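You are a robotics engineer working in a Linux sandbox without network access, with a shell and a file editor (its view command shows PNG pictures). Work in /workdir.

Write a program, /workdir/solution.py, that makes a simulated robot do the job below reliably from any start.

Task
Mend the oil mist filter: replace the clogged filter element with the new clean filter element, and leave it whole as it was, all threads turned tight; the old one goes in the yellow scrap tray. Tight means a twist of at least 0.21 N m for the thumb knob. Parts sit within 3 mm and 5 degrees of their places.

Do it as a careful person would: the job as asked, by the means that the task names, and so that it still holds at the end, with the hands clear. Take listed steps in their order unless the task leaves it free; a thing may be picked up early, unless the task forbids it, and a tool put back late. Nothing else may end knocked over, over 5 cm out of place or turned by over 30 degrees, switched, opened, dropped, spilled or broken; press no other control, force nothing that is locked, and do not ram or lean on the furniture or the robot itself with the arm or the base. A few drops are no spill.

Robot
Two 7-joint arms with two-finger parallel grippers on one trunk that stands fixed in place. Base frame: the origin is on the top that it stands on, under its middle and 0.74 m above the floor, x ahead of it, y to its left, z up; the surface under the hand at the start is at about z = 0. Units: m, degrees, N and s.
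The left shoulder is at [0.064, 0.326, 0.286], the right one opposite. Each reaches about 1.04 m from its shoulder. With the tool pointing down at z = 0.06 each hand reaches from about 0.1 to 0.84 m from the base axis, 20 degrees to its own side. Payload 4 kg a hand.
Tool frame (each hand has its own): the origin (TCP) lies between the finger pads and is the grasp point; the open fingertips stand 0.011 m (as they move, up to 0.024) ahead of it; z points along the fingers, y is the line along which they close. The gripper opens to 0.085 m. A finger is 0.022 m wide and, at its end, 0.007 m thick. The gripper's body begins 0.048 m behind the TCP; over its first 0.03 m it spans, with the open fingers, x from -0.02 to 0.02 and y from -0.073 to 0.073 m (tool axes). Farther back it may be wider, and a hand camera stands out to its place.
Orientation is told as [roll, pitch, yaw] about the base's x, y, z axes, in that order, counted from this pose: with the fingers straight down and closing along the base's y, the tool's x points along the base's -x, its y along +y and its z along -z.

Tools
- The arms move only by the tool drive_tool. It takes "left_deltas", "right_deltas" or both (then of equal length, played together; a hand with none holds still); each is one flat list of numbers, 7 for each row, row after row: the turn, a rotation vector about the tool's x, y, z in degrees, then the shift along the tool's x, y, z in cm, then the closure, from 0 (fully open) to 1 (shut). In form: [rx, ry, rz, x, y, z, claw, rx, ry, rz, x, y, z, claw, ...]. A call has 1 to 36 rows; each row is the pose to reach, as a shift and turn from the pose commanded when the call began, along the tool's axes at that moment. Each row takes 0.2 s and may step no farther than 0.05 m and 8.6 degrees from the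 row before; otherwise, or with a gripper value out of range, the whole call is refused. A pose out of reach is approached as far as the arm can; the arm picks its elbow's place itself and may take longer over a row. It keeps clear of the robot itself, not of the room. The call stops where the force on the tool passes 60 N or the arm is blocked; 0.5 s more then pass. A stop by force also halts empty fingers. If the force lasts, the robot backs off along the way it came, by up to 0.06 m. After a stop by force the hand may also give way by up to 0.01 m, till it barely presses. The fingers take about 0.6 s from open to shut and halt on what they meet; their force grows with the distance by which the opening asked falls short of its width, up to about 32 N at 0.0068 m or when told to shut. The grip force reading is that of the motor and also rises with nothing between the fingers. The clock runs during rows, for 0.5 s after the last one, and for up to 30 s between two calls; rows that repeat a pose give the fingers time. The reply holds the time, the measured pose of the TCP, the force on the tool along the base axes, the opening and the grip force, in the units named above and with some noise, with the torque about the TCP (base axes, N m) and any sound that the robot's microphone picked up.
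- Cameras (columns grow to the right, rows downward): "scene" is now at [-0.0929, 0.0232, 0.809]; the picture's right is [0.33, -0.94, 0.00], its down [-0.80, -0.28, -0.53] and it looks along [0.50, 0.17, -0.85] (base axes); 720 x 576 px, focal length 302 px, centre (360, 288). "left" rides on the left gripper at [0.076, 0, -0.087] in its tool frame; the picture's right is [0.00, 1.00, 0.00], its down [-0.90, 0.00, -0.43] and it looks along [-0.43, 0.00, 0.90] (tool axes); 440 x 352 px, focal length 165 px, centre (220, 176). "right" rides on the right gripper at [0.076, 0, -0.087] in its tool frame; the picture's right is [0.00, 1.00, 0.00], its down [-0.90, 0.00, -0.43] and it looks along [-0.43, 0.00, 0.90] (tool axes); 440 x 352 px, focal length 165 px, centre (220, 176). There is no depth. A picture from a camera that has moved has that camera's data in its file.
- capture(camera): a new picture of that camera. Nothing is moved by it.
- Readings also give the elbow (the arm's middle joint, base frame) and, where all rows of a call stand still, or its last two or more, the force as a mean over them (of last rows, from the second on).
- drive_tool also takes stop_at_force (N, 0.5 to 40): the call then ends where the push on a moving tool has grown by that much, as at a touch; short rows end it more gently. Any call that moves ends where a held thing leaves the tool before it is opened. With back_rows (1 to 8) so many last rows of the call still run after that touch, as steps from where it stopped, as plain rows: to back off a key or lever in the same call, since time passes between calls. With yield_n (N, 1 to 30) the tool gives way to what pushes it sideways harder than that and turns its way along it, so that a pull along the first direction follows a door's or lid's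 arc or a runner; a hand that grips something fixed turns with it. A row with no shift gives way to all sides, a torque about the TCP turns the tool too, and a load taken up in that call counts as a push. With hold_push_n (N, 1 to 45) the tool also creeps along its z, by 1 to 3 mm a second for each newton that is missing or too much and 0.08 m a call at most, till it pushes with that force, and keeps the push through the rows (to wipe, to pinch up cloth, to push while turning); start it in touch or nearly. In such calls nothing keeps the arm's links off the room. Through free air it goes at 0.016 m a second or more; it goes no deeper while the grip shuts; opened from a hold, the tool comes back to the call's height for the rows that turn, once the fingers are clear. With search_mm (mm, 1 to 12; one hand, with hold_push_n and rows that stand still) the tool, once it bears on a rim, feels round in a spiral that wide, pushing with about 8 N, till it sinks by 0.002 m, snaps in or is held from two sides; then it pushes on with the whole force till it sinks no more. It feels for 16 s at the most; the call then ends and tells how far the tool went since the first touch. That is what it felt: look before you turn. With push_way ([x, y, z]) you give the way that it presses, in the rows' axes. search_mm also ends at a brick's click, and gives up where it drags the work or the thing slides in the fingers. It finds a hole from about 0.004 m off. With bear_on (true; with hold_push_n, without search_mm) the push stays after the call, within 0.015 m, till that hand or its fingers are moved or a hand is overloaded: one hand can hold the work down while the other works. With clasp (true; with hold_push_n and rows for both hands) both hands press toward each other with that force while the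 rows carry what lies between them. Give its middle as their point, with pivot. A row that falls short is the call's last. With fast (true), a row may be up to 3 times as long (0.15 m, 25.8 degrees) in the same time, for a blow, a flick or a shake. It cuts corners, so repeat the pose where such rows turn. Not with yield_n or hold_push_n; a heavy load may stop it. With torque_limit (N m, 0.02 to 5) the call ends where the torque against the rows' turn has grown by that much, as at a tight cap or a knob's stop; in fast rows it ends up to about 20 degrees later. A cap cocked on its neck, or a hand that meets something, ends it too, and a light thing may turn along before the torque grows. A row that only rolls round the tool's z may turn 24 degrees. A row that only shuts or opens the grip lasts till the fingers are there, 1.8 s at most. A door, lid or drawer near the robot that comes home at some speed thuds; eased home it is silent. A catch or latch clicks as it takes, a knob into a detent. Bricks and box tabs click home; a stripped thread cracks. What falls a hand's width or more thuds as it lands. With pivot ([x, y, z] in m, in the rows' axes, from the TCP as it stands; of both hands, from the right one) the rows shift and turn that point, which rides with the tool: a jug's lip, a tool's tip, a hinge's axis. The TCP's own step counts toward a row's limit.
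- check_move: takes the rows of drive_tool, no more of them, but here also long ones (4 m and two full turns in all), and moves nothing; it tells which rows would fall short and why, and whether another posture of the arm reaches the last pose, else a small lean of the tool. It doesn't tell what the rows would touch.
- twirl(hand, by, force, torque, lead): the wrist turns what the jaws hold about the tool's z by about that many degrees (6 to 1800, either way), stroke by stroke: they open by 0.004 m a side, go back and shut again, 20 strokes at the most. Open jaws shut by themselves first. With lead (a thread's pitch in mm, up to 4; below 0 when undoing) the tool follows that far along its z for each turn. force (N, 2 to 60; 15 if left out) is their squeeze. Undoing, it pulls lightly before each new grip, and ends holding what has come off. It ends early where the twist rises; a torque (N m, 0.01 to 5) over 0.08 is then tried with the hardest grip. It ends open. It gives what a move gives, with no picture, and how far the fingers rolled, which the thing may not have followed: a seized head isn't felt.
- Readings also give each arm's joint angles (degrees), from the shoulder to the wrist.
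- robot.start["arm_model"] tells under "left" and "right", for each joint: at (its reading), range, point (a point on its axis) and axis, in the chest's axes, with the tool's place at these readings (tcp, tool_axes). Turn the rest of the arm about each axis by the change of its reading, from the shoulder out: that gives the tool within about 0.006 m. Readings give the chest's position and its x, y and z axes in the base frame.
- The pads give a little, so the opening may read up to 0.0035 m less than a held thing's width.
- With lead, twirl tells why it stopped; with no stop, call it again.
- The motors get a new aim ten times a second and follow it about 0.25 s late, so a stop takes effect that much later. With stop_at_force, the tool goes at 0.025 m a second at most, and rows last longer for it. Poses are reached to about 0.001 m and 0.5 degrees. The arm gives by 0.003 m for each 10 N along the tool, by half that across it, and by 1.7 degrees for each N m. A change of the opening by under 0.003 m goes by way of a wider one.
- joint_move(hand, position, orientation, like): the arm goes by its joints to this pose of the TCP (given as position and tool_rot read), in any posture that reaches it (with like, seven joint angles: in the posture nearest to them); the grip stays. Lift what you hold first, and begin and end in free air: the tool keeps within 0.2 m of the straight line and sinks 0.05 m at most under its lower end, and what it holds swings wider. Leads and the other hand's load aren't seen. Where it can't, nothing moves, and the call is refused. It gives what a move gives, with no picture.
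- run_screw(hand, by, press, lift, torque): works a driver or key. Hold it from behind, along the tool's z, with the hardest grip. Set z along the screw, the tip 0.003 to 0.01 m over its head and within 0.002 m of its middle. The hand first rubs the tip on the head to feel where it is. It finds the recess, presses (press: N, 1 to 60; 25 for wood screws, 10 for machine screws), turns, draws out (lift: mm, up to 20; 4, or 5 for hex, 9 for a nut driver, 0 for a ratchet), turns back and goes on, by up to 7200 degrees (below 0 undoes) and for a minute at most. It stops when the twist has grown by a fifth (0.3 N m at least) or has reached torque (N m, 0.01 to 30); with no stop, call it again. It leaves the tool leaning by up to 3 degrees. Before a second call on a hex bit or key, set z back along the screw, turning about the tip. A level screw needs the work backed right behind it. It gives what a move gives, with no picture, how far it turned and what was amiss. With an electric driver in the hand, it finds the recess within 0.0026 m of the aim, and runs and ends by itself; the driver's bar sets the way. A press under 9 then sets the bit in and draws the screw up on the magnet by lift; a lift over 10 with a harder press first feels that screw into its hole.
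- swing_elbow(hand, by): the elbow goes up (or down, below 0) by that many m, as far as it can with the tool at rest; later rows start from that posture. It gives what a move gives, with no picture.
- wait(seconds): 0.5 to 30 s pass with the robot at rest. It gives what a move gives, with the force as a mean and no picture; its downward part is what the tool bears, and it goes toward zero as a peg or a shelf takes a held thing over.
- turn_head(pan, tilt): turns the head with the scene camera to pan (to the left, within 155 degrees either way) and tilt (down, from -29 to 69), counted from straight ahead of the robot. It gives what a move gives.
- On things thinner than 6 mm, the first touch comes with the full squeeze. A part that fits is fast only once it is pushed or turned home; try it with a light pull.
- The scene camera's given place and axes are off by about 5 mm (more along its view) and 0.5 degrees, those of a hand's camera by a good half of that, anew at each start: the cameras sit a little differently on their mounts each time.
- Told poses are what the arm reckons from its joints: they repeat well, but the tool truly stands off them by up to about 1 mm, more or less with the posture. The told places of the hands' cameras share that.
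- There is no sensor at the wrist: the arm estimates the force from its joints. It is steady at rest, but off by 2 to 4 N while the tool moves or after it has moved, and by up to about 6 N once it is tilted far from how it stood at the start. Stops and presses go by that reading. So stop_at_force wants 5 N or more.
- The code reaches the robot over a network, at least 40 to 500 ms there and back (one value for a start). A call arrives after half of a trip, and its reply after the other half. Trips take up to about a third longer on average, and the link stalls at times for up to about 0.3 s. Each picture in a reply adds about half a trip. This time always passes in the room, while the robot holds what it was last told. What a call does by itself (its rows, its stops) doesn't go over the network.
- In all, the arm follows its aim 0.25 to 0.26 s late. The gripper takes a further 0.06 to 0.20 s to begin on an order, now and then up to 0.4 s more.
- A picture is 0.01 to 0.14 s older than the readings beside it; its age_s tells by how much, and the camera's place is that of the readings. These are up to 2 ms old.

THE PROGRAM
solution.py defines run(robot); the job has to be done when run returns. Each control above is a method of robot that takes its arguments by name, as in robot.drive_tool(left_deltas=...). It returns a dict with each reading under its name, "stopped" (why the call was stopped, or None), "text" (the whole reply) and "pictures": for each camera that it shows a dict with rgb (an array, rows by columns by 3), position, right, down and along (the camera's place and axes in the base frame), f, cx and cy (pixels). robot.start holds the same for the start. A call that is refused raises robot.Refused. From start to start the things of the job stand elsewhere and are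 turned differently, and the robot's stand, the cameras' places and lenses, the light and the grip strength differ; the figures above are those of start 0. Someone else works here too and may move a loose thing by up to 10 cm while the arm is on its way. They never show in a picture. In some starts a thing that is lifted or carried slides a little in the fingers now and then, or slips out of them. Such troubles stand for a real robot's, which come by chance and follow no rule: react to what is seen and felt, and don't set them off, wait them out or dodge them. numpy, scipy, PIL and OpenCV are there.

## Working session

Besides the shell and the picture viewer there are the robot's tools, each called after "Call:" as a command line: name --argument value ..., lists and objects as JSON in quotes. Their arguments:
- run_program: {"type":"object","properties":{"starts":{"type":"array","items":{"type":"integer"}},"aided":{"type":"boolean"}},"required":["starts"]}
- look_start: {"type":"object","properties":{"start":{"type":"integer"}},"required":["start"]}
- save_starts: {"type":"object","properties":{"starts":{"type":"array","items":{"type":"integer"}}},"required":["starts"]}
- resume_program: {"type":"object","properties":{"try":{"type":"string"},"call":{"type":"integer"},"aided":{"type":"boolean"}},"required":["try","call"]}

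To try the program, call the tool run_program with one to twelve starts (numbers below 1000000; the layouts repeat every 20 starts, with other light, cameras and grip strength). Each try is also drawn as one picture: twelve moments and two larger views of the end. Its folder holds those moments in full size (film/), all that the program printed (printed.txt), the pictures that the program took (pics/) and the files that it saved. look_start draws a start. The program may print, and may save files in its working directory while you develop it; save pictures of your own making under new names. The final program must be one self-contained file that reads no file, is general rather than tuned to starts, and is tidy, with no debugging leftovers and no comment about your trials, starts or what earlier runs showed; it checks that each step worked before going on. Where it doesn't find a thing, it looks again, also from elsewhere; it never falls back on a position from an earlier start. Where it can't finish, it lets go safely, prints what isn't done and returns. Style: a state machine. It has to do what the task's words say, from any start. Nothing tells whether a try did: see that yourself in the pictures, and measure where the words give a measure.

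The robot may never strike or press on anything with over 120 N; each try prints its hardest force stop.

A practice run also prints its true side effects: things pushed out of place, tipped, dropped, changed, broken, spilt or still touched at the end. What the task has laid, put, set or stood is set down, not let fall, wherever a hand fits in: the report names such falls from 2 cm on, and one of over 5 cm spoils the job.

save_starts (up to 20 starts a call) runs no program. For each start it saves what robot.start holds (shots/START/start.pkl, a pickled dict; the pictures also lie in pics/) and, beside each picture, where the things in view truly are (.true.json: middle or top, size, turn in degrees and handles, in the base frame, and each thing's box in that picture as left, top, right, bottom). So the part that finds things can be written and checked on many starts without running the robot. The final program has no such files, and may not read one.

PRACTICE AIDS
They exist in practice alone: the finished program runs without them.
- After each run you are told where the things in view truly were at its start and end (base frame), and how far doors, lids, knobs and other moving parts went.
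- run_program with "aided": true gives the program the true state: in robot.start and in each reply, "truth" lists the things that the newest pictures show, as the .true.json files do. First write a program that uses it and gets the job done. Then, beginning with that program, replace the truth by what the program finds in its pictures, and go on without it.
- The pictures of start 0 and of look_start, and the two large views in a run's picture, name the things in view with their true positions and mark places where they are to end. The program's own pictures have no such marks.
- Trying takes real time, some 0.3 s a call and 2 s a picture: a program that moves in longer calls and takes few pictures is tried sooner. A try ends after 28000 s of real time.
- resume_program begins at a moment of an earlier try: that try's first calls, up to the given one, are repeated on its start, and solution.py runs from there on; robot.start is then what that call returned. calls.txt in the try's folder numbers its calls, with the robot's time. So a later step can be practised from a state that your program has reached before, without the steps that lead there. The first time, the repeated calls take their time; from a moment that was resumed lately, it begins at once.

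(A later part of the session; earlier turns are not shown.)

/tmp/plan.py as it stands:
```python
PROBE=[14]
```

```bash
cd /workdir && sed -n 541,1070p src/c_job.py
```

```text
        self.misses = []
        offset = (self.part.centre - arm.position) @ arm.rotation
        self.hold = offset * [1, 0, 1], rotation.T @ self.part.rotation
        return State.LIFT

    def unscrew(self):
        """Undo the knob stroke by stroke, until it follows a light pull."""
        arm, knob = self.arm, self.knob
        low, high = self.sweep()
        arm.roll(arm.twist(arm.position, arm.rotation) - low)
        self.close_on_part(*self.over_rod(self.grasp_height(knob), low))
        offset = (knob.centre - arm.position) @ arm.rotation
        rise = THREAD_PITCH * (high - low) / 360
        for _ in range(int(0.011 / rise)):
            if arm.roll(low - high, -rise):
                raise Mishap("the hand was stopped while undoing the knob")
            knob.centre = knob.centre + rise * UP
            if knob.centre[2] - knob.height / 2 > THREAD_START - 0.0015 and self.follows_pull():
                self.hold = offset * [1, 0, 1], FINGERS_DOWN
                return State.LIFT
            arm.grip(knob.diameter + 0.012)
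            arm.roll(high - low)
            arm.grip(0)
        raise Mishap("the knob has not come off")

    def lift(self):
        """Take the part up, and choose by how it lies in the hand what to do with it."""
        arm, part, axis = self.arm, self.part, self.hold[1][:, 2]
        on_rod = self.bench.over_stand(part)
        self.unstack()
        top = at_height(arm.position, max(self.safe_height(arm), arm.position[2]))
        if arm.move(top, step=0.02, guard=15 if on_rod else None):
            self.check_grip()
            arm.move(self.aim[0], step=0.003, guard=TOUCH)
            self.release(part.centre)
            raise Mishap(f"the {part.name} caught on the rod")
        self.check_grip()
        self.aim = None
        if part.upturned or abs(axis[0]) > 0.7 and part is not self.clogged:
            return State.TURN_UP
        ready = self.goal is Goal.ROD and arm is self.worker and axis[2] < -0.995
        return State.MOUNT if ready else State.SET_DOWN

    def turn_up(self):
        """Hand a lying or upturned part over, top first, to the other hand held level."""
        giver, part = self.arm, self.part
        taker, = (arm for arm in self.arms if arm is not giver)
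        meeting, across = np.array([0.35, 0.06, 0.265]), np.array([0.0, taker.mirror, 0.0])
        giving = facing(bearing(across))
        if on_end(self.hold[1]):
            giving = pointing(-across, [0.6, 0, 1])
        axis = giving @ self.hold[1][:, 2]
        axis *= np.sign(axis @ across)
        giving = Rotation.align_vectors([across], [axis])[0].as_matrix() @ giving
        taking = pointing(across, giving[:, 1] * np.sign(giving[0, 1]))
        give_at = meeting - giving @ self.hold[0]
        take_at = meeting - (self.grasp_height(part) - part.centre[2]) * across
        self.travel(giver, *giver.rest)
        self.pass_over(taker, take_at - 0.06 * across, taking)
        self.pass_over(giver, give_at + 0.03 * across, giving)
        giver.move(give_at, giving)
        self.check_grip()
        taker.grip(part.diameter + 2 * GRIP_SLACK)
        if taker.move(take_at, taking, step=0.004, guard=10):
            raise Mishap("the hands touched")
        taker.grip(0)
        if not self.grips_part(taker):
            taker.grip(part.diameter + 2 * GRIP_SLACK)
            raise Mishap(f"the second hand missed the {part.name}")
        self.arm, self.hold = taker, ((meeting - take_at) @ taking, FINGERS_DOWN)
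        giver.grip(part.diameter + GRIP_SLACK)
        self.part_hands()
        return State.SET_DOWN

    def set_down(self):
        """Set the part in the tray or on a free spot, by touch, and see that it stays."""
        bench, arm, part = self.bench, self.arm, self.part
        centre, position, rotation = self.plan_place()
        self.failed_spots.append(centre)
        self.travel(arm, position, rotation)
        if bench.refresh(self.look_past_part(), but=part):
            return State.SET_DOWN
        arm.move(position + 0.032 * UP, rotation, step=0.012)
        if not arm.feel_down(position, rotation, beyond=0.022, step=0.0025):
            raise Mishap(f"the {part.name} met no support")
        if arm.position[2] > position[2] + 0.022:
            raise Mishap(f"something is under the {part.name}")
        self.release(centre)
        view = bench.capture(arm)
        score, part.centre, _ = bench.find_again(view, part, 0.02)
        if score < FAIR_SCORE or apart(part.centre, centre) > 0.012:
            return State.STUDY
        part.resting = True
        return State.NEXT_STEP if self.goal_is_met(handy=True) else State.APPROACH

    def mount(self):
        """Lower the part over the rod, feeling for the hole wherever it stops short."""
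        bench, arm, part = self.bench, self.arm, self.part
        self.travel(arm, *self.over_rod(0))
        view = self.look_past_part()
        if bench.sight_stand(view) > 0.01:
            return State.MOUNT if self.choose_worker() is arm else State.SET_DOWN
        if self.visits[State.SET_DOWN] % 3 < 2 and not self.measure_hold(view):
            return State.SET_DOWN
        seat, tolerances = at_height(bench.stand.centre, part.seat), (0.003, 0.004, 0.008, 0.008)
        if part is self.knob:
            seat[2] = THREAD_START + part.height / 2
            tolerances = -np.inf if self.visits[State.TIGHTEN] else 0.0002, 0.004
        position, rotation = self.carrying_pose(seat, arm.azimuth(seat))
        arm.move(at_height(position, arm.position[2] - 0.006), rotation)
        for attempt, tolerance in enumerate(tolerances):
            if attempt:
                arm.roll(0, hold_push_n=8, search_mm=2 + attempt)
            arm.feel_down(at_height(arm.position, position[2]), rotation, beyond=0.012, step=0.003)
            if arm.position[2] < position[2] + tolerance:
                break
        else:
            self.rise(arm, guard=15)
            return State.SET_DOWN
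        if part is self.knob:
            return State.TIGHTEN
        self.release(seat)
        return State.CHECK_SEAT

    def tighten(self):
        """Start the knob on its thread, run it down, and finish at the set torque."""
        arm, knob = self.arm, self.knob
        low, high = self.sweep()
        arm.roll(-low, 0.0015)
        if self.follows_pull():
            return State.MOUNT if self.visits[State.TIGHTEN] % 2 else State.SET_DOWN
        foot = THREAD_START + THREAD_PITCH * low / 360
        self.hold = None
        self.bench.note(knob, at_height(self.bench.stand.centre, foot + knob.height / 2), np.eye(3))
        arm.grip(knob.diameter + 0.012)
        arm.move(*self.over_rod(self.grasp_height(knob), low))
        fall = THREAD_PITCH * (high - low) / 360
        while knob.centre[2] - fall > knob.seat + THREAD_PITCH / 2:
            arm.roll(low - high)
            arm.grip(0)
            stopped = arm.roll(high - low, fall, torque_limit=0.3)
            arm.grip(knob.diameter + 0.012)
            knob.centre = knob.centre - fall * UP
            if stopped:
                break
        arm.roll(low)
        arm.raise_elbow(15)
        for _ in range(4):
            reply = self.link.call("twirl", hand=arm.side, by=720, force=20, torque=TIGHT_TORQUE,
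                                   lead=1000 * THREAD_PITCH)
            if "rose to the torque" in (reply["stopped"] or ""):
                arm.opening = knob.diameter + GRIP_SLACK
                return State.CHECK_SEAT
        raise Mishap("the knob did not come tight")

    def check_seat(self):
        """See that the part is centred on the rod, and feel that its top is at its height."""
        bench, arm, part = self.bench, self.worker, self.part
        self.travel(arm, *self.over_rod(0))
        view = bench.capture(arm)
        bench.sight_stand(view)
        bench.note(part, at_height(bench.stand.centre, part.seat), np.eye(3))
        if bench.likeness(view, part) < FAIR_SCORE:
            return State.STUDY
        arm.opening = 0.018
        position, rotation = self.over_rod(part.seat + part.height / 2 + finger_reach(arm.opening))
        arm.move(position + 0.02 * UP, rotation)
        touched = arm.feel_down(position, rotation, beyond=0.005, step=0.002)
        seated = touched and abs(arm.position[2] - position[2]) < 0.0022
        arm.move(position + 0.02 * UP, rotation)
        if not seated:
            return State.STUDY
        bench.stack.append(part)
        return State.NEXT_STEP

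    def recover(self):
        """After a mishap, get clear and go on from where the part really is."""
        arm, part = self.arm, self.part
        self.link.call("wait", seconds=1.5)
        if self.aim is not None:
            self.failed_grasps.append(self.aim[1])
            self.aim = None
        if self.hold is not None and not self.grips_part(arm):
            self.hold, part.centre = None, at_height(arm.position, part.height / 2)
            self.failed_spots = []
        if self.hold is None:
            arm.grip(self.width + GRIP_SLACK)
        if apart(*(each.position for each in self.arms)) < 0.17:
            self.part_hands()
        self.rise(arm, guard=15)
        if self.visits[State.RECOVER] > 1:
            self.bench.refresh(next(self.lookouts()), but=part)
        if self.hold is not None:
            return State.SET_DOWN
        if part.centre is None or len(self.ruled_out) > 1:
            return State.SEARCH
        if part in self.bench.stack and len(self.failed_grasps) > 1:
            self.unstack()
        return State.APPROACH if part in self.bench.stack else State.STUDY

    def give_up(self):
        """Set down what is held, bring the hands clear and tell what is left to do."""
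        if self.steps and self.hold is None and not self.ruled_out and self.is_scrapped():
            return State.NEXT_STEP
        for action in (self.set_down, self.lower_here, self.clear_hands):
            if self.hold is not None or action == self.clear_hands:
                try:
                    action()
                except (Mishap, Stuck) as trouble:
                    print(f"While letting go: {trouble}")
        left = dict.fromkeys(goal.value.format(part.name) for part, goal in self.steps)
        print(f"Not done: {'; '.join(left) or 'move the hands clear'}.")
        return State.DONE

    def finish(self):
        self.clear_hands()
        print("The filter is whole and tight, with the clean element; the old one is in the tray.")
        return State.DONE

    # ---------------------------------------------------------------------------- planning

    def choose_worker(self):
        """The arm that can stand upright over the filter, from its foot to above the rod."""
        centre = self.bench.stand.centre
        for arm in self.arms:
            rotation = facing(arm.azimuth(centre))
            if all(arm.posture(at_height(centre, z), rotation) is not None for z in (0.09, 0.24)):
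                return arm
        raise Stuck("the filter is out of reach")

    def over_rod(self, z, twist=0):
        centre = self.bench.stand.centre
        return at_height(centre, z), facing(self.worker.azimuth(centre) + twist)

    def sweep(self):
        """The least and the greatest twist to which the hand is free to turn on the knob."""
        obstacles = above(self.bench.obstacles(self.worker, self.knob), CLEAR_HEIGHT)
        limits = []
        for way in (-1, 1):
            blocked = (twist for twist in range(45, 125, 5)
                       if open_hand_room(*self.over_rod(0.17, way * (twist + 5)), obstacles) < 0.02)
            limits.append(way * next(blocked, 125))
        return limits

    def phantoms(self):
        """Places where the part seemed to be, but has been missed more than once."""
        return [place for place in self.misses
                if sum(apart(place, other) < 0.02 for other in self.misses) > 1]

    def is_centred(self):
        return apart(self.part.centre, self.bench.stand.centre) < 0.004 and is_upright(self.part)

    def is_scrapped(self):
        return self.goal is Goal.TRAY and self.bench.in_tray(self.part)

    def goal_is_met(self, handy):
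        """Whether the part may stay where it was just seen; handy if it is easy to take there."""
        part = self.part
        if self.goal is Goal.TABLE:
            return handy and is_upright(part) and (part.resting or self.bench.out_of_the_way(part))
        return part.resting and self.is_scrapped()

    @staticmethod
    def tip_level(part):
        """How high the fingertips are over the middle of a part that is held by its upper end."""
        return max(0.002 - part.height / 2, part.height / 2 - 0.024)

    def grasp_height(self, part):
        return part.centre[2] + self.tip_level(part) + finger_reach(part.diameter)

    def safe_height(self, arm):
        """The TCP's height at which the hand and its load pass over the filter."""
        if self.hold is None or arm is not self.arm:
            return CLEAR_HEIGHT + 0.022
        return CLEAR_HEIGHT + self.hold[0][2] + half_height(self.part, self.hold[1]) + 0.002

    def awkwardness(self, arm, position, rotation, width, obstacles):
        """The cost of grasping or releasing the part in this pose; infinite if it is impossible."""
        overhead = at_height(position, CLEAR_HEIGHT + self.part.height)
        if arm.posture(position, rotation) is None or arm.posture(overhead, rotation) is None:
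            return np.inf
        boxes = hand_boxes(width, min(width + GRIP_SLACK, WIDE_OPEN))
        tips = np.concatenate([grid(*boxes[0]) * [1, side, 1] for side in (1, -1)])
        lowest = position[2] + (tips @ rotation[2]).min()
        room = np.minimum(gaps(boxes, position, rotation, above(obstacles, lowest)),
                          gaps(boxes, overhead, rotation, above(obstacles, CLEAR_HEIGHT)))
        if lowest < 0 or room.min() < 0.001:
            return np.inf
        failures = sum(abs(rotation[:, 1] @ failed[:, 1]) > 0.9 for failed in self.failed_grasps)
        tight = ramp(room, np.array([0.008, 0.008, 0.01, 0.015, 0.025, 0.025]), 0).sum()
        return 4 * tight + 3 * failures + (arm.twist(position, rotation) / 70) ** 2

    def grasps(self, arm):
        """The (position, rotation, width, cost) of each way to close the fingers on the part."""
        part, axis = self.part, self.part.rotation[:, 2]
        if on_end(part.rotation):
            upward = axis * np.sign(axis[2])
            tips = part.centre + self.tip_level(part) * upward
            ways = [(tips, tipped(upward) @ turn("z", arm.azimuth(tips) + twist), part.diameter, 0)
                    for twist in range(-135, 136, 15)]
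        else:
            inset = max(part.height / 2 - 0.015, 0) * (part is not self.clogged)
            upward, ways = unit(UP - axis[2] * axis), []
            for end in (axis, -axis):
                tips, frame = part.centre + inset * end, turn("z", bearing(end))
                ways += [(tips - 0.011 * UP, frame, part.diameter, 0),
                         (tips - 0.003 * UP, frame, part.diameter, 3),
                         (part.centre, pointing(upward, np.cross(end, UP)), part.height, 7)]
        for tips, frame, width, cost in ways:
            for lean in (0, -10, 10, -20, 20, -30, 30):
                rotation = frame @ FINGERS_DOWN @ turn("y", lean)
                slant = np.sin(np.radians(lean))
                corner = frame @ [0.014 * slant, 0, 0.011 * abs(slant)]
                yield (tips + corner - finger_reach(width) * rotation[:, 2], rotation, width,
                       cost + 2 * (lean != 0) + abs(lean) / 10)

    def plan_grasp(self):
        """The (arm, position, rotation, width) that suit the part best, if a hand can get at it."""
        if self.part in self.bench.stack:
            return self.worker, *self.over_rod(self.grasp_height(self.part)), self.part.diameter
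        options = []
        for arm in self.arms:
            obstacles = self.bench.obstacles(arm, self.part)
            short_of_tray = self.goal is Goal.TRAY and not self.bench.tray_spots(arm)
            detour = 3 * (arm is not self.worker) + 9 * short_of_tray
            options += [(self.awkwardness(arm, *grasp, obstacles) + cost + detour, arm, *grasp)
                        for *grasp, cost in self.grasps(arm)]
        for cost, arm, position, rotation, width in sorted(options, key=lambda option: option[0]):
            if np.isfinite(cost) and self.has_way(arm, position, rotation):
                return arm, position, rotation, width
        return None

    def carrying_pose(self, centre, heading):
        """The tool's pose that has the held part's middle at centre, its axis upright or level."""
        offset, attitude = self.hold
        axis = FINGERS_DOWN @ attitude[:, 2]
        upward = axis * np.sign(axis[2]) if on_end(attitude) else UP - axis[2] * axis
        rotation = turn("z", heading) @ tipped(upward).T @ FINGERS_DOWN
        position = centre - rotation @ offset
        foot = centre[2] - half_height(self.part, rotation @ attitude)
        tips = position[2] + finger_reach(self.width) * rotation[2, 2] - 0.011 * abs(rotation[2, 0])
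        return position + max(foot + 0.0005 - tips, 0) * UP, rotation

    def plan_place(self):
        """Where the held part is to rest, and the tool's pose for it."""
        bench, arm, part = self.bench, self.arm, self.part
        obstacles = bench.obstacles(arm, part)
        spots = [spot for spot in bench.free_spots(part, self.worker)
                 if 0.2 < apart(spot, arm.shoulder) < 0.68]
        if self.goal is Goal.TRAY:
            spots = bench.tray_spots(arm) + spots
        for failed in self.failed_spots:
            spots = [spot for spot in spots if apart(spot, failed) > (0.015 if spot[2] else 0.05)]
        for spot in spots[:300]:
            centre = spot + (part.height if on_end(self.hold[1]) else part.diameter) / 2 * UP
            poses = [self.carrying_pose(centre, arm.azimuth(spot) + twist)
                     for twist in range(-120, 121, 20)]
            costs = [self.awkwardness(arm, *pose, self.width, obstacles) for pose in poses]
            if np.isfinite(min(costs)) and self.has_way(arm, *poses[np.argmin(costs)]):
                return centre, *poses[np.argmin(costs)]
        raise Stuck(f"there is no room for the {part.name}")

    def viewpoints(self, centre):
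        """An arm and up to three of its poses that look at this place from different sides."""
        def behind_filter(pose):
            sight = np.linspace(centre, (centre + pose[0] + pose[1] @ CAMERA) / 2, 8)
            distances = apart(sight, self.bench.stand.centre)
            return distances[0] > 0.035 > distances.min()

        plans = []
        for arm in sorted(self.arms, key=lambda each: each is not self.worker):
            azimuth, radius = arm.azimuth(centre), np.clip(apart(centre, arm.shoulder), 0.24, 0.66)
            middle = arm.station(azimuth, radius, self.safe_height(arm))
            obstacles = self.bench.obstacles(arm, self.part)
            places = [middle + turn("z", azimuth) @ [*shift, 0] for shift in VIEW_SHIFTS]
            poses = sorted(((place, facing(azimuth)) for place in places), key=behind_filter)
            poses = [pose for pose in poses if self.can_visit(arm, *pose, obstacles)]
            merit = min(len(poses), 3) - 20 * round(apart(middle, centre), 3) if poses else -np.inf
            plans.append((merit, arm, poses[2::-1]))
        return max(plans, key=lambda plan: plan[0])[1:]

    def can_visit(self, arm, position, rotation, obstacles):
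        return (arm.posture(position, rotation) is not None
                and open_hand_room(position, rotation, obstacles) > 0.015
                and self.has_way(arm, position, rotation))

    def ways(self, arm, position, rotation):
        """Routes to high over a pose, the widest first, each with the hand's room along it."""
        end = at_height(position, max(position[2], self.safe_height(arm)))
        obstacles = above(self.bench.obstacles(arm, self.part), CLEAR_HEIGHT)
        for radius in (1, 0.5, 0.42, 0.34, 0.27):
            poses = arm.route(end, rotation, radius)
            yield poses, np.array([open_hand_room(*pose, obstacles) for pose in poses])

    def has_way(self, arm, position, rotation):
        return any(np.all(room > 0.002) for _, room in self.ways(arm, position, rotation))

    # ------------------------------------------------------------------------------ moving

    def rise(self, arm, guard=None):
        top = at_height(arm.position, self.safe_height(arm))
        if arm.position[2] < top[2] - 0.003 and arm.move(top, step=0.03, guard=guard, within=0.02):
            raise Mishap("the hand is held down")

    def send_to_rest(self, arm):
        if apart(arm.position, arm.rest[0]) > 0.02:
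            self.pass_over(arm, *arm.rest)

    def clear_hands(self):
        for arm in self.arms:
            self.send_to_rest(arm)

    def travel(self, arm, position, rotation):
        """Put the other arm to rest, and bring this one high over a pose."""
        for other in self.arms:
            if other is not arm:
                self.send_to_rest(other)
        self.arm = arm
        self.pass_over(arm, position, rotation)
        if self.hold is not None:
            self.check_grip()

    def pass_over(self, arm, position, rotation):
        """Go round the shoulder to high over a pose, with the hand drawn in as the way needs."""
        def tightness(way):
            return round((ramp(way[1], 0.03, 0) ** 2 + 5 * (way[1] < 0.002)).sum(), 1)

        self.rise(arm)
        if self.hold is None or arm is not self.arm:
            arm.opening = WIDE_OPEN
        for widest in (0, 2, 4):
            poses, _ = min(list(self.ways(arm, position, rotation))[widest:], key=tightness)
            if arm.follow(poses):
                return
        raise Mishap(f"the {arm.side} arm found no way")

    def part_hands(self):
        """Draw the idle hand back from a handover and bring it to rest."""
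        idle, = (arm for arm in self.arms if arm is not self.arm)
        idle.move(idle.position - 0.05 * idle.rotation[:, 2])
        self.send_to_rest(idle)

    def lookouts(self):
        """Views of the table: from the head, from the hands at rest, then from other places."""
        self.clear_hands()
        self.link.call("turn_head", pan=10, tilt=64)
        yield self.bench.capture()
        yield from map(self.bench.capture, self.arms)
        for arm in self.arms:
            for azimuth, radius in LOOKOUTS[arm.side]:
                pose = arm.station(azimuth, radius, 0.22), facing(azimuth)
                if self.can_visit(arm, *pose, self.bench.obstacles(arm, self.part)):
                    self.travel(arm, *pose)
                    yield self.bench.capture(arm)

    # ---------------------------------------------------------------------------- handling

    def unstack(self):
        self.part.handled, self.part.resting = True, False
        if self.part in self.bench.stack:
            self.bench.stack.remove(self.part)

    def grips_part(self, arm):
        return abs(arm.reading("grip_width") - self.width + 0.001) < 0.0045

    def check_grip(self):
        if not self.grips_part(self.arm):
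            raise Mishap(f"the {self.part.name} is not in the fingers")

    def close_on_part(self, position, rotation):
        arm = self.arm
        arm.opening = min(self.width + GRIP_SLACK, WIDE_OPEN)
        depth = min(2 * half_height(self.part, self.part.rotation), 0.036)
        arm.move(position + (depth + 0.006) * UP, rotation)
        touched = arm.move(position, rotation, step=0.004, guard=8)
        if touched and arm.position[2] > position[2] + 0.003:
            raise Mishap(f"the fingers met something over the {self.part.name}")
        arm.grip(0)
        self.check_grip()

    def release(self, centre):
        arm, part = self.arm, self.part
        axis = arm.rotation @ self.hold[1][:, 2]
        self.bench.note(part, centre, tipped(UP if on_end(self.hold[1]) else at_height(axis, 0)))
        self.hold, self.failed_spots = None, []
        arm.grip(self.width + GRIP_SLACK)
        arm.move(arm.position + 0.05 * UP, step=0.015)
        arm.grip(WIDE_OPEN)

    def follows_pull(self):
        """Whether the gripped knob comes along when the hand draws back a little."""
        before = self.arm.position[2]
        self.arm.roll(0, -0.005)
        if self.arm.position[2] > before + 0.002:
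            return True
        self.arm.roll(0, 0.005)
        return False

    def look_past_part(self):
        arm, (offset, attitude) = self.arm, self.hold
        self.bench.note(self.part, arm.position + arm.rotation @ offset, arm.rotation @ attitude)
        return self.bench.capture(arm)

    def measure_hold(self, view):
        """See how the part sits in the fingers by now; tells whether that is well enough."""
        arm, part = self.arm, self.part
        views = self.bench.masked([view], part, perched=True)
        slid = part.centre + np.outer(span(-0.016, 0.016, 0.002), arm.rotation[:, 2])
        _, centre, _ = search(views, part, slid, [part.rotation], 0.002)
        score, centre, _ = refine(views, part, centre, part.rotation, rise=0.005)
        slide = (centre - part.centre) @ arm.rotation * [1, 0, 1]
        slide *= (abs(slide) > 0.003) & (score > FAIR_SCORE)
        self.hold = self.hold[0] + slide, self.hold[1]
        return not slide.any() if part is self.knob else abs(slide[0]) < 0.005

    def lower_here(self):
        arm = self.arm
        arm.move(at_height(arm.position, finger_reach(0)), step=0.004, guard=TOUCH)
        self.release(arm.position + arm.rotation @ self.hold[0])


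def run(robot):
    Job(robot).run()
```

```bash
cd /workdir && cat dev/mk.sh && dev/mk.sh && export OMP_NUM_THREADS=1 && time timeout 550 python -W ignore dev/mock.py 0 1 2>&1 | tail -20
```

```text
#!/bin/bash
cd /workdir; cat src/a_see.py src/b_arm.py src/c_job.py "$@" > solution.py; python -m py_compile solution.py && echo built
built
The filter is whole and tight, with the clean element; the old one is in the tray.
0 () OK 346 calls 2 jm 14 s survey calibrate remap search study agl set_down | approach unscrew lift set_down | agl set_down | agl set_down | agl set_down | agl set_down | agl set_down | agl mount check_seat | agl mount check_seat | agl mount check_seat | agl mount check_seat | agl mount check_seat | agl mount tighten check_seat | approach | finish
The filter is whole and tight, with the clean element; the old one is in the tray.
1 () OK 367 calls 2 jm 14 s survey calibrate remap search study agl turn_up set_down | approach unscrew lift set_down | agl set_down | agl set_down | agl set_down | agl set_down | agl set_down | agl mount check_seat | agl mount check_seat | agl mount check_seat | agl mount check_seat | agl mount check_seat | agl mount tighten check_seat | approach | finish
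real	0m29.170s
user	0m29.461s
sys	0m0.553s
```

```bash
cd /workdir && echo "PROBE=[]" > /tmp/plan.py; dev/mk.sh dev/wrap.py dev/faults.py /tmp/plan.py; cat dev/wrap.py | head -80
```

```text
built


# ---- dev wrapper
import pickle as _pk, time as _tm, traceback as _tb, builtins as _bi
_T0=_tm.time();_log=open('log.txt','w');_rec=open('rec.pkl','wb')
np.set_printoptions(precision=4,suppress=True,linewidth=250)
def L(*a): _bi.print(*a,file=_log,flush=True)
_np=[]
def print(*a):
    L('PRINT',*a);_np.append(1)
    if len(_np)<7 and 'injected' not in a[0] or a[0][:3]!='In ': _bi.print(*[str(x)[:90] for x in a])
class _Proxy:
    def __init__(s,robot):
        s.r=robot;s.start=robot.start;s.Refused=robot.Refused;s.n=0;s.job=None;s.T={};s.hook=None
        _pk.dump({k:v for k,v in robot.start.items() if k!='pictures'},_rec)
    def __getattr__(s,name):
        def f(**k):
            if s.hook: s.hook(name,k)
            s.n+=1
            if s.n>MAXCALLS or _tm.time()-_T0>MAXTIME: raise SystemExit('watchdog')
            try: r=getattr(s.r,name)(**k)
            except s.Refused as e:
                _pk.dump((name,k,str(e)),_rec);raise
            _pk.dump((name,k,r),_rec);_rec.flush()
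            side=k.get('hand') or ('left' if 'left_deltas' in k else 'right' if 'right_deltas' in k else s.job.arm.side)
            if name=='capture':
                t=r.get('truth') or [];T={x['name']:x for x in (t.get('things',t) if isinstance(t,dict) else t)};s.T.update(T)
                x=T.get(s.job.part.name) if s.job.steps else None;st=T.get('filter stand')
                L(s.n,'  capture',k['camera'],*( ['true',x['centre'],x['foot_top_z'],'tilt',x['tilt'],'yaw',x['yaw']] if x else []),*(['stand',st['centre'][:2],st['yaw']] if st else []))
            else:
                a={q:(np.round(v[-7:],2).tolist(),len(v)//7) if 'deltas' in q else np.round(v,3).tolist() if isinstance(v,list) else v for q,v in k.items() if q!='hand'}
                extra=[l for l in r['text'].split('\n') if l and not l.startswith(('left_','right_','stopped','time','chest','head'))]
                L(s.n,'  ',side[0].upper(),name[:5],*[v if 'deltas' in q else f'{q}={v}' for q,v in a.items()],'-> t',round(r['time']),r[side+'_position'],r[side+'_tool_rot'],'F',r[side+'_ft_force'],'Tz',r[side+'_wrist_torque'][2],'w',r[side+'_grip_width'],'j3',round(r[side+'_joint angles'][2]),r['stopped'] or '',extra or '')
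            return r
        return f
def run(robot):
    p=_Proxy(robot);j=p.job=Job(p);tr=[]
    for st in State:
        if st is not State.DONE:
            def w(f=getattr(j,st.name.lower()),st=st):
                tr.append(st.name.lower())
                L('==',st.name,*([j.part.name,j.goal.name,j.part.centre,j.part.rotation[:,2]] if j.steps else []),'stand',j.bench.stand.centre,'hold',None if j.hold is None else j.hold[0],'rt',round(_tm.time()-_T0))
                p.state=st
                return f()
            setattr(j,st.name.lower(),w)
    setup(j,p)
    try: j.run()
    except (Exception,SystemExit): L(_tb.format_exc());_bi.print(_tb.format_exc()[-500:])
    s=' '.join(tr).replace('approach grasp lift','agl').replace(' next_step',' |').replace('agl set_down |','S').replace('agl mount check_seat |','M')
    L('TRACE',p.n,s);_bi.print(p.n,'calls',round(_tm.time()-_T0),'s:',s[:500])
MAXCALLS=520;MAXTIME=1800
def setup(j,p): pass
```

Call:
run_program --starts '[141,95,134,139,142,121]' --aided true

```text
start 141: the program ran to its end; ended at 773 s after 372 calls; force stops 0; side effects: none; picture: runs/029_start141/film.png
truly, at the start (base frame, m): filter stand middle [0.246, 0.137, 0.073], turned -144.0 degrees; clean filter element middle [0.376, 0.346, 0.02], turned -107.0 degrees; filter housing middle [0.246, 0.137, 0.078], turned -144.0 degrees; vent hood middle [0.246, 0.137, 0.131], turned -144.0 degrees; thumb knob middle [0.246, 0.137, 0.146], turned -144.0 degrees; scrap tray top [0.322, -0.096, 0.004], turned -117.0 degrees; yellow scrap tray middle [0.322, -0.096, 0.015], turned -117.0 degrees; filter leaflet middle [0.569, 0.182, 0.133], turned -92.0 degrees; spares board middle [0.277, 0.402, 0.008], turned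 -102.0 degrees
truly, at the end (base frame, m): filter stand middle [0.246, 0.137, 0.073], turned -144.0 degrees; clean filter element middle [0.246, 0.138, 0.074], turned -7.0 degrees; filter housing middle [0.247, 0.137, 0.078], turned -145.0 degrees; vent hood middle [0.246, 0.138, 0.131], turned -146.0 degrees; thumb knob middle [0.246, 0.137, 0.146], turned 123.0 degrees; clogged filter element middle [0.323, -0.098, 0.032], turned -171.0 degrees; scrap tray top [0.322, -0.096, 0.004], turned -117.0 degrees; yellow scrap tray middle [0.322, -0.096, 0.015], turned -117.0 degrees; spares board middle [0.277, 0.402, 0.008], turned -102.0 degrees
The filter is whole and tight, with the clean element; the old one is in the tray.
372 calls 880 s: survey calibrate remap search study agl turn_up set_down | approach unscrew lift set_down | S S S S S M M M M M agl mount tighten check_seat | approach | finish

start 95: the program ran to its end; ended at 830 s after 354 calls; force stops 0; side effects: none; picture: runs/029_start95/film.png
truly, at the start (base frame, m): filter stand middle [0.333, 0.059, 0.073], turned -6.0 degrees; clean filter element middle [0.239, 0.196, 0.028], turned 157.0 degrees; filter housing middle [0.333, 0.059, 0.078], turned -6.0 degrees; charcoal disc middle [0.333, 0.059, 0.124], turned -6.0 degrees; vent hood middle [0.333, 0.059, 0.131], turned -6.0 degrees; thumb knob middle [0.333, 0.059, 0.146], turned -6.0 degrees; scrap tray top [0.367, -0.19, 0.004], turned -101.0 degrees; yellow scrap tray middle [0.367, -0.19, 0.015], turned -101.0 degrees; filter leaflet middle [0.597, 0.115, 0.133], turned -91.0 degrees; spares board middle [0.318, 0.381, 0.008], turned -128.0 degrees
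truly, at the end (base frame, m): filter stand middle [0.333, 0.059, 0.073], turned -6.0 degrees; clean filter element middle [0.333, 0.058, 0.074], turned 140.0 degrees; filter housing middle [0.333, 0.059, 0.078], turned -5.0 degrees; charcoal disc middle [0.333, 0.06, 0.124], turned -6.0 degrees; vent hood middle [0.333, 0.059, 0.131], turned -6.0 degrees; thumb knob middle [0.333, 0.059, 0.146], turned -76.0 degrees; clogged filter element middle [0.365, -0.191, 0.032], turned -37.0 degrees; scrap tray top [0.367, -0.19, 0.004], turned -101.0 degrees; yellow scrap tray middle [0.367, -0.19, 0.015], turned -101.0 degrees; spares board middle [0.318, 0.381, 0.008], turned -128.0 degrees
The filter is whole and tight, with the clean element; the old one is in the tray.
354 calls 904 s: survey calibrate remap search study approach | approach unscrew lift set_down | S S S S S approach study M M M M M agl mount tighten check_seat | approach | finish

start 134: the program ran to its end; ended at 921 s after 408 calls; force stops 0; side effects: none; picture: runs/029_start134/film.png
truly, at the start (base frame, m): filter stand middle [0.221, 0.312, 0.073], turned -153.0 degrees; clean filter element middle [0.243, 0.559, 0.043], turned 55.0 degrees; filter housing middle [0.221, 0.312, 0.078], turned -153.0 degrees; charcoal disc middle [0.221, 0.312, 0.124], turned -153.0 degrees; vent hood middle [0.221, 0.312, 0.131], turned -153.0 degrees; thumb knob middle [0.221, 0.312, 0.146], turned -153.0 degrees; scrap tray top [0.272, -0.025, 0.004], turned -80.0 degrees; filter leaflet middle [0.499, 0.257, 0.133], turned -81.0 degrees; spares board middle [0.275, 0.535, 0.008], turned -85.0 degrees; yellow scrap tray middle [0.272, -0.025, 0.015], turned -80.0 degrees
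truly, at the end (base frame, m): filter stand middle [0.222, 0.312, 0.073], turned -153.0 degrees; clean filter element middle [0.222, 0.313, 0.074], turned -35.0 degrees; filter housing middle [0.222, 0.313, 0.078], turned -153.0 degrees; charcoal disc middle [0.222, 0.313, 0.124], turned 167.0 degrees; vent hood middle [0.222, 0.313, 0.131], turned -177.0 degrees; thumb knob middle [0.222, 0.312, 0.146], turned 174.0 degrees; clogged filter element middle [0.269, -0.027, 0.032], turned -170.0 degrees; scrap tray top [0.272, -0.025, 0.004], turned -80.0 degrees; spares board middle [0.275, 0.535, 0.008], turned -85.0 degrees; yellow scrap tray middle [0.272, -0.025, 0.015], turned -80.0 degrees
The filter is whole and tight, with the clean element; the old one is in the tray.
408 calls 972 s: survey calibrate remap search study approach study S approach unscrew lift set_down | S S S S S M M M M M agl mount tighten check_seat | approach | finish

start 139: the program ran to its end; ended at 835 s after 381 calls; force stops 0; side effects: none; picture: runs/029_start139/film.png
truly, at the start (base frame, m): filter stand middle [0.246, 0.081, 0.073], turned -91.0 degrees; clean filter element middle [0.278, 0.375, 0.043], turned 128.0 degrees; filter housing middle [0.246, 0.081, 0.078], turned -91.0 degrees; vent hood middle [0.246, 0.081, 0.131], turned -91.0 degrees; thumb knob middle [0.246, 0.081, 0.146], turned -91.0 degrees; scrap tray top [0.292, -0.176, 0.004], turned -86.0 degrees; filter leaflet middle [0.532, 0.139, 0.133], turned -85.0 degrees; yellow scrap tray middle [0.292, -0.176, 0.015], turned -86.0 degrees; spares board middle [0.25, 0.406, 0.008], turned -90.0 degrees
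truly, at the end (base frame, m): filter stand middle [0.246, 0.08, 0.073], turned -91.0 degrees; clean filter element middle [0.246, 0.081, 0.074], turned 123.0 degrees; filter housing middle [0.246, 0.08, 0.078], turned -90.0 degrees; charcoal disc middle [0.246, 0.08, 0.124], turned -91.0 degrees; vent hood middle [0.246, 0.081, 0.131], turned -91.0 degrees; thumb knob middle [0.246, 0.08, 0.146], turned -175.0 degrees; clogged filter element middle [0.291, -0.174, 0.032], turned -123.0 degrees; scrap tray top [0.292, -0.176, 0.004], turned -86.0 degrees; yellow scrap tray middle [0.292, -0.176, 0.015], turned -86.0 degrees; spares board middle [0.25, 0.406, 0.008], turned -90.0 degrees; filter leaflet middle [0.532, 0.139, 0.133], turned -85.0 degrees
The filter is whole and tight, with the clean element; the old one is in the tray.
381 calls 898 s: survey calibrate remap search study S approach unscrew lift set_down | S S S S S approach study M M M M M agl mount tighten check_seat | approach | finish

start 142: the program ran to its end; ended at 738 s after 376 calls; force stops 0; side effects: none; picture: runs/029_start142/film.png
truly, at the start (base frame, m): filter stand middle [0.194, 0.116, 0.073], turned -62.0 degrees; clean filter element middle [0.299, 0.448, 0.043], turned -43.0 degrees; filter housing middle [0.194, 0.116, 0.078], turned -62.0 degrees; vent hood middle [0.194, 0.116, 0.131], turned -62.0 degrees; thumb knob middle [0.194, 0.116, 0.146], turned -62.0 degrees; scrap tray top [0.342, -0.137, 0.004], turned -101.0 degrees; filter leaflet middle [0.582, 0.078, 0.133], turned -90.0 degrees; yellow scrap tray middle [0.342, -0.137, 0.015], turned -101.0 degrees; spares board middle [0.339, 0.399, 0.008], turned -102.0 degrees
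truly, at the end (base frame, m): filter stand middle [0.194, 0.116, 0.073], turned -62.0 degrees; clean filter element middle [0.194, 0.117, 0.074], turned -84.0 degrees; seal disc middle [0.195, 0.116, 0.107], turned -62.0 degrees; filter housing middle [0.194, 0.116, 0.078], turned -62.0 degrees; charcoal disc middle [0.195, 0.116, 0.124], turned -62.0 degrees; vent hood middle [0.194, 0.117, 0.131], turned -62.0 degrees; thumb knob middle [0.194, 0.116, 0.146], turned -142.0 degrees; clogged filter element middle [0.336, -0.136, 0.032], turned -100.0 degrees; scrap tray top [0.342, -0.137, 0.004], turned -101.0 degrees; yellow scrap tray middle [0.342, -0.137, 0.015], turned -101.0 degrees; spares board middle [0.339, 0.399, 0.008], turned -102.0 degrees; filter leaflet middle [0.582, 0.078, 0.133], turned -90.0 degrees
The filter is whole and tight, with the clean element; the old one is in the tray.
376 calls 752 s: survey calibrate remap search study S approach unscrew lift set_down | S S S S S approach study M M M M M agl mount tighten check_seat | approach | finish

start 121: the program ran to its end; ended at 824 s after 390 calls; force stops 0; side effects: none; picture: runs/029_start121/film.png
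truly, at the start (base frame, m): filter stand middle [0.246, 0.137, 0.073], turned -144.0 degrees; clean filter element middle [0.376, 0.346, 0.02], turned -107.0 degrees; filter housing middle [0.246, 0.137, 0.078], turned -144.0 degrees; charcoal disc middle [0.246, 0.137, 0.124], turned -144.0 degrees; vent hood middle [0.246, 0.137, 0.131], turned -144.0 degrees; thumb knob middle [0.246, 0.137, 0.146], turned -144.0 degrees; scrap tray top [0.322, -0.096, 0.004], turned -117.0 degrees; yellow scrap tray middle [0.322, -0.096, 0.015], turned -117.0 degrees; filter leaflet middle [0.569, 0.182, 0.133], turned -92.0 degrees; spares board middle [0.277, 0.402, 0.008], turned -102.0 degrees
truly, at the end (base frame, m): filter stand middle [0.246, 0.137, 0.073], turned -144.0 degrees; clean filter element middle [0.247, 0.137, 0.074], turned -8.0 degrees; filter housing middle [0.246, 0.137, 0.078], turned -132.0 degrees; vent hood middle [0.246, 0.137, 0.131], turned -145.0 degrees; thumb knob middle [0.246, 0.137, 0.146], turned 108.0 degrees; clogged filter element middle [0.322, -0.098, 0.032], turned -171.0 degrees; scrap tray top [0.322, -0.096, 0.004], turned -117.0 degrees; yellow scrap tray middle [0.322, -0.096, 0.015], turned -117.0 degrees; spares board middle [0.277, 0.402, 0.008], turned -102.0 degrees
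The filter is whole and tight, with the clean element; the old one is in the tray.
390 calls 899 s: survey calibrate remap search study agl turn_up set_down | approach unscrew lift set_down | S S S S S M M approach study M M M agl mount tighten check_seat | approach | finish
```

```bash
cd /workdir && for s in 95 139 142 121; do echo "--- $s"; grep -n "== STUDY" -B4 runs/029_start$s/log.txt | tail -6 | cut -c1-260; done
```

```text
--- 95
--
210-171    R drive ([0.19, 0.12, -13.79, 4.79, -13.11, -0.07, 0.0], 5) -> t 400 [0.2386, 0.194, 0.1904] [-0.2, 0.2, -108.8] F [0.9, -1.0, -0.1] Tz 0.02 w 0.0851 j3 -1  ["right joints allow a turn about the tool's z of: [210.0, -210.0]"]
211-172   capture right true [0.239, 0.196, 0.028] [0.0, 0.056] tilt 0 yaw 157.0 stand [0.333, 0.059] -6.0
212-173    R drive ([-0.2, -0.2, 0.01, 0.1, 0.02, 9.14, 0.0], 7) stop_at_force=10 -> t 405 [0.2392, 0.1957, 0.0988] [0.0, -0.2, -108.9] F [1.4, -0.2, 0.7] Tz 0.14 w 0.0851 j3 -2  ["right joints allow a turn about the tool's z of: [210.0, -210.0]"]
213-174   capture right true [0.274, 0.266, 0.028] [0.0, 0.056] tilt 0 yaw 158.0 stand [0.333, 0.059] -6.0
214:== STUDY clean filter element ROD [0.2737 0.2641 0.028 ] [0. 0. 1.] stand [0.3326 0.0586 0.    ] hold None rt 454
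--- 139
--
233-191    R drive ([-0.22, 0.18, -12.76, 9.19, -13.15, -0.01, 0.0], 6) -> t 418 [0.2432, 0.2399, 0.1909] [0.0, 0.3, -107.7] F [-0.5, -1.2, -0.4] Tz -0.1 w 0.0851 j3 3  ["right joints allow a turn about the tool's z of: [200.0, -200.0]"]
234-192   capture right true [0.244, 0.241, 0.028] [0.0, 0.056] tilt 0 yaw 126.0 stand [0.246, 0.08] -91.0
235-193    R drive ([-0.0, -0.3, 0.14, 0.03, -0.0, 9.19, 0.0], 7) stop_at_force=10 -> t 423 [0.2431, 0.2404, 0.098] [0.1, -0.2, -107.8] F [-0.4, -0.6, 0.8] Tz -0.04 w 0.0851 j3 3  ["right joints allow a turn about the tool's z of: [210.0, -200.0]"]
236-194   capture right true [0.306, 0.291, 0.028] [0.0, 0.056] tilt 0 yaw 126.0 stand [0.246, 0.08] -91.0
237:== STUDY clean filter element ROD [0.3056 0.2902 0.028 ] [0. 0. 1.] stand [0.2461 0.0801 0.    ] hold None rt 464
--- 142
--
229-187    R drive ([-0.01, 0.2, -6.7, 5.1, -7.09, -0.09, 0.0], 3) -> t 360 [0.2925, 0.2425, 0.1898] [0.0, -0.1, -112.3] F [0.7, -1.7, 0.1] Tz -0.19 w 0.0853 j3 25  ["right joints allow a turn about the tool's z of: [200.0, -190.0]"]
230-188   capture right true [0.29, 0.242, 0.028] [0.0, 0.056] tilt 0 yaw -91.0 stand [0.194, 0.116] -62.0
231-189    R drive ([-0.0, 0.1, -0.2, -0.15, -0.37, 9.08, 0.0], 7) stop_at_force=10 -> t 365 [0.2878, 0.2424, 0.0995] [-0.2, 0.0, -111.8] F [0.1, -2.8, -0.5] Tz -0.05 w 0.0853 j3 24  ["right joints allow a turn about the tool's z of: [210.0, -200.0]"]
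232-190   capture right true [0.331, 0.291, 0.028] [0.0, 0.056] tilt 0 yaw -91.0 stand [0.194, 0.116] -62.0
233:== STUDY clean filter element ROD [0.3302 0.2911 0.028 ] [0. 0. 1.] stand [0.1939 0.1165 0.    ] hold None rt 398
--- 121
--
305-250    R drive ([0.23, 0.17, 18.96, -6.96, 11.4, 0.09, 0.0], 6) -> t 510 [0.4072, -0.2554, 0.1902] [-0.3, 0.2, -168.0] F [1.7, 1.8, 0.5] Tz 0.15 w 0.0853 j3 32  ["right joints allow a turn about the tool's z of: [250.0, -180.0]"]
306-251   capture right true [0.408, -0.255, 0.038] [0.0, 0.076] tilt 0 yaw 160.0 stand [0.246, 0.137] -144.0
307-252    R drive ([-0.3, -0.2, -0.14, -0.07, -0.0, 7.4, 0.0], 5) -> t 512 [0.4062, -0.2556, 0.1158] [0.4, -0.1, -167.9] F [1.6, -0.5, 1.5] Tz -0.07 w 0.0853 j3 28  ["right joints allow a turn about the tool's z of: [250.0, -250.0]"]
308-253   capture right true [0.382, -0.332, 0.038] [0.0, 0.076] tilt 0 yaw 158.0 stand [0.246, 0.137] -144.0
309:== STUDY filter housing ROD [ 0.384  -0.3232  0.038 ] [0. 0. 1.] stand [0.2451 0.1363 0.    ] hold None rt 503
```

```bash
cd /workdir && dev/mk.sh && cp solution.py old/sol030.py && rm -rf old/src030 && cp -r src old/src030 && wc -l solution.py && grep -n "open(\|truth\|pickle\|import " solution.py; awk 'length>100' solution.py | wc -l
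```

```text
built
1701 solution.py
7:from collections import Counter
8:from enum import Enum, auto
10:import cv2
11:import numpy as np
12:from scipy.optimize import least_squares
13:from scipy.spatial import ConvexHull, cKDTree
14:from scipy.spatial.transform import Rotation
0
```

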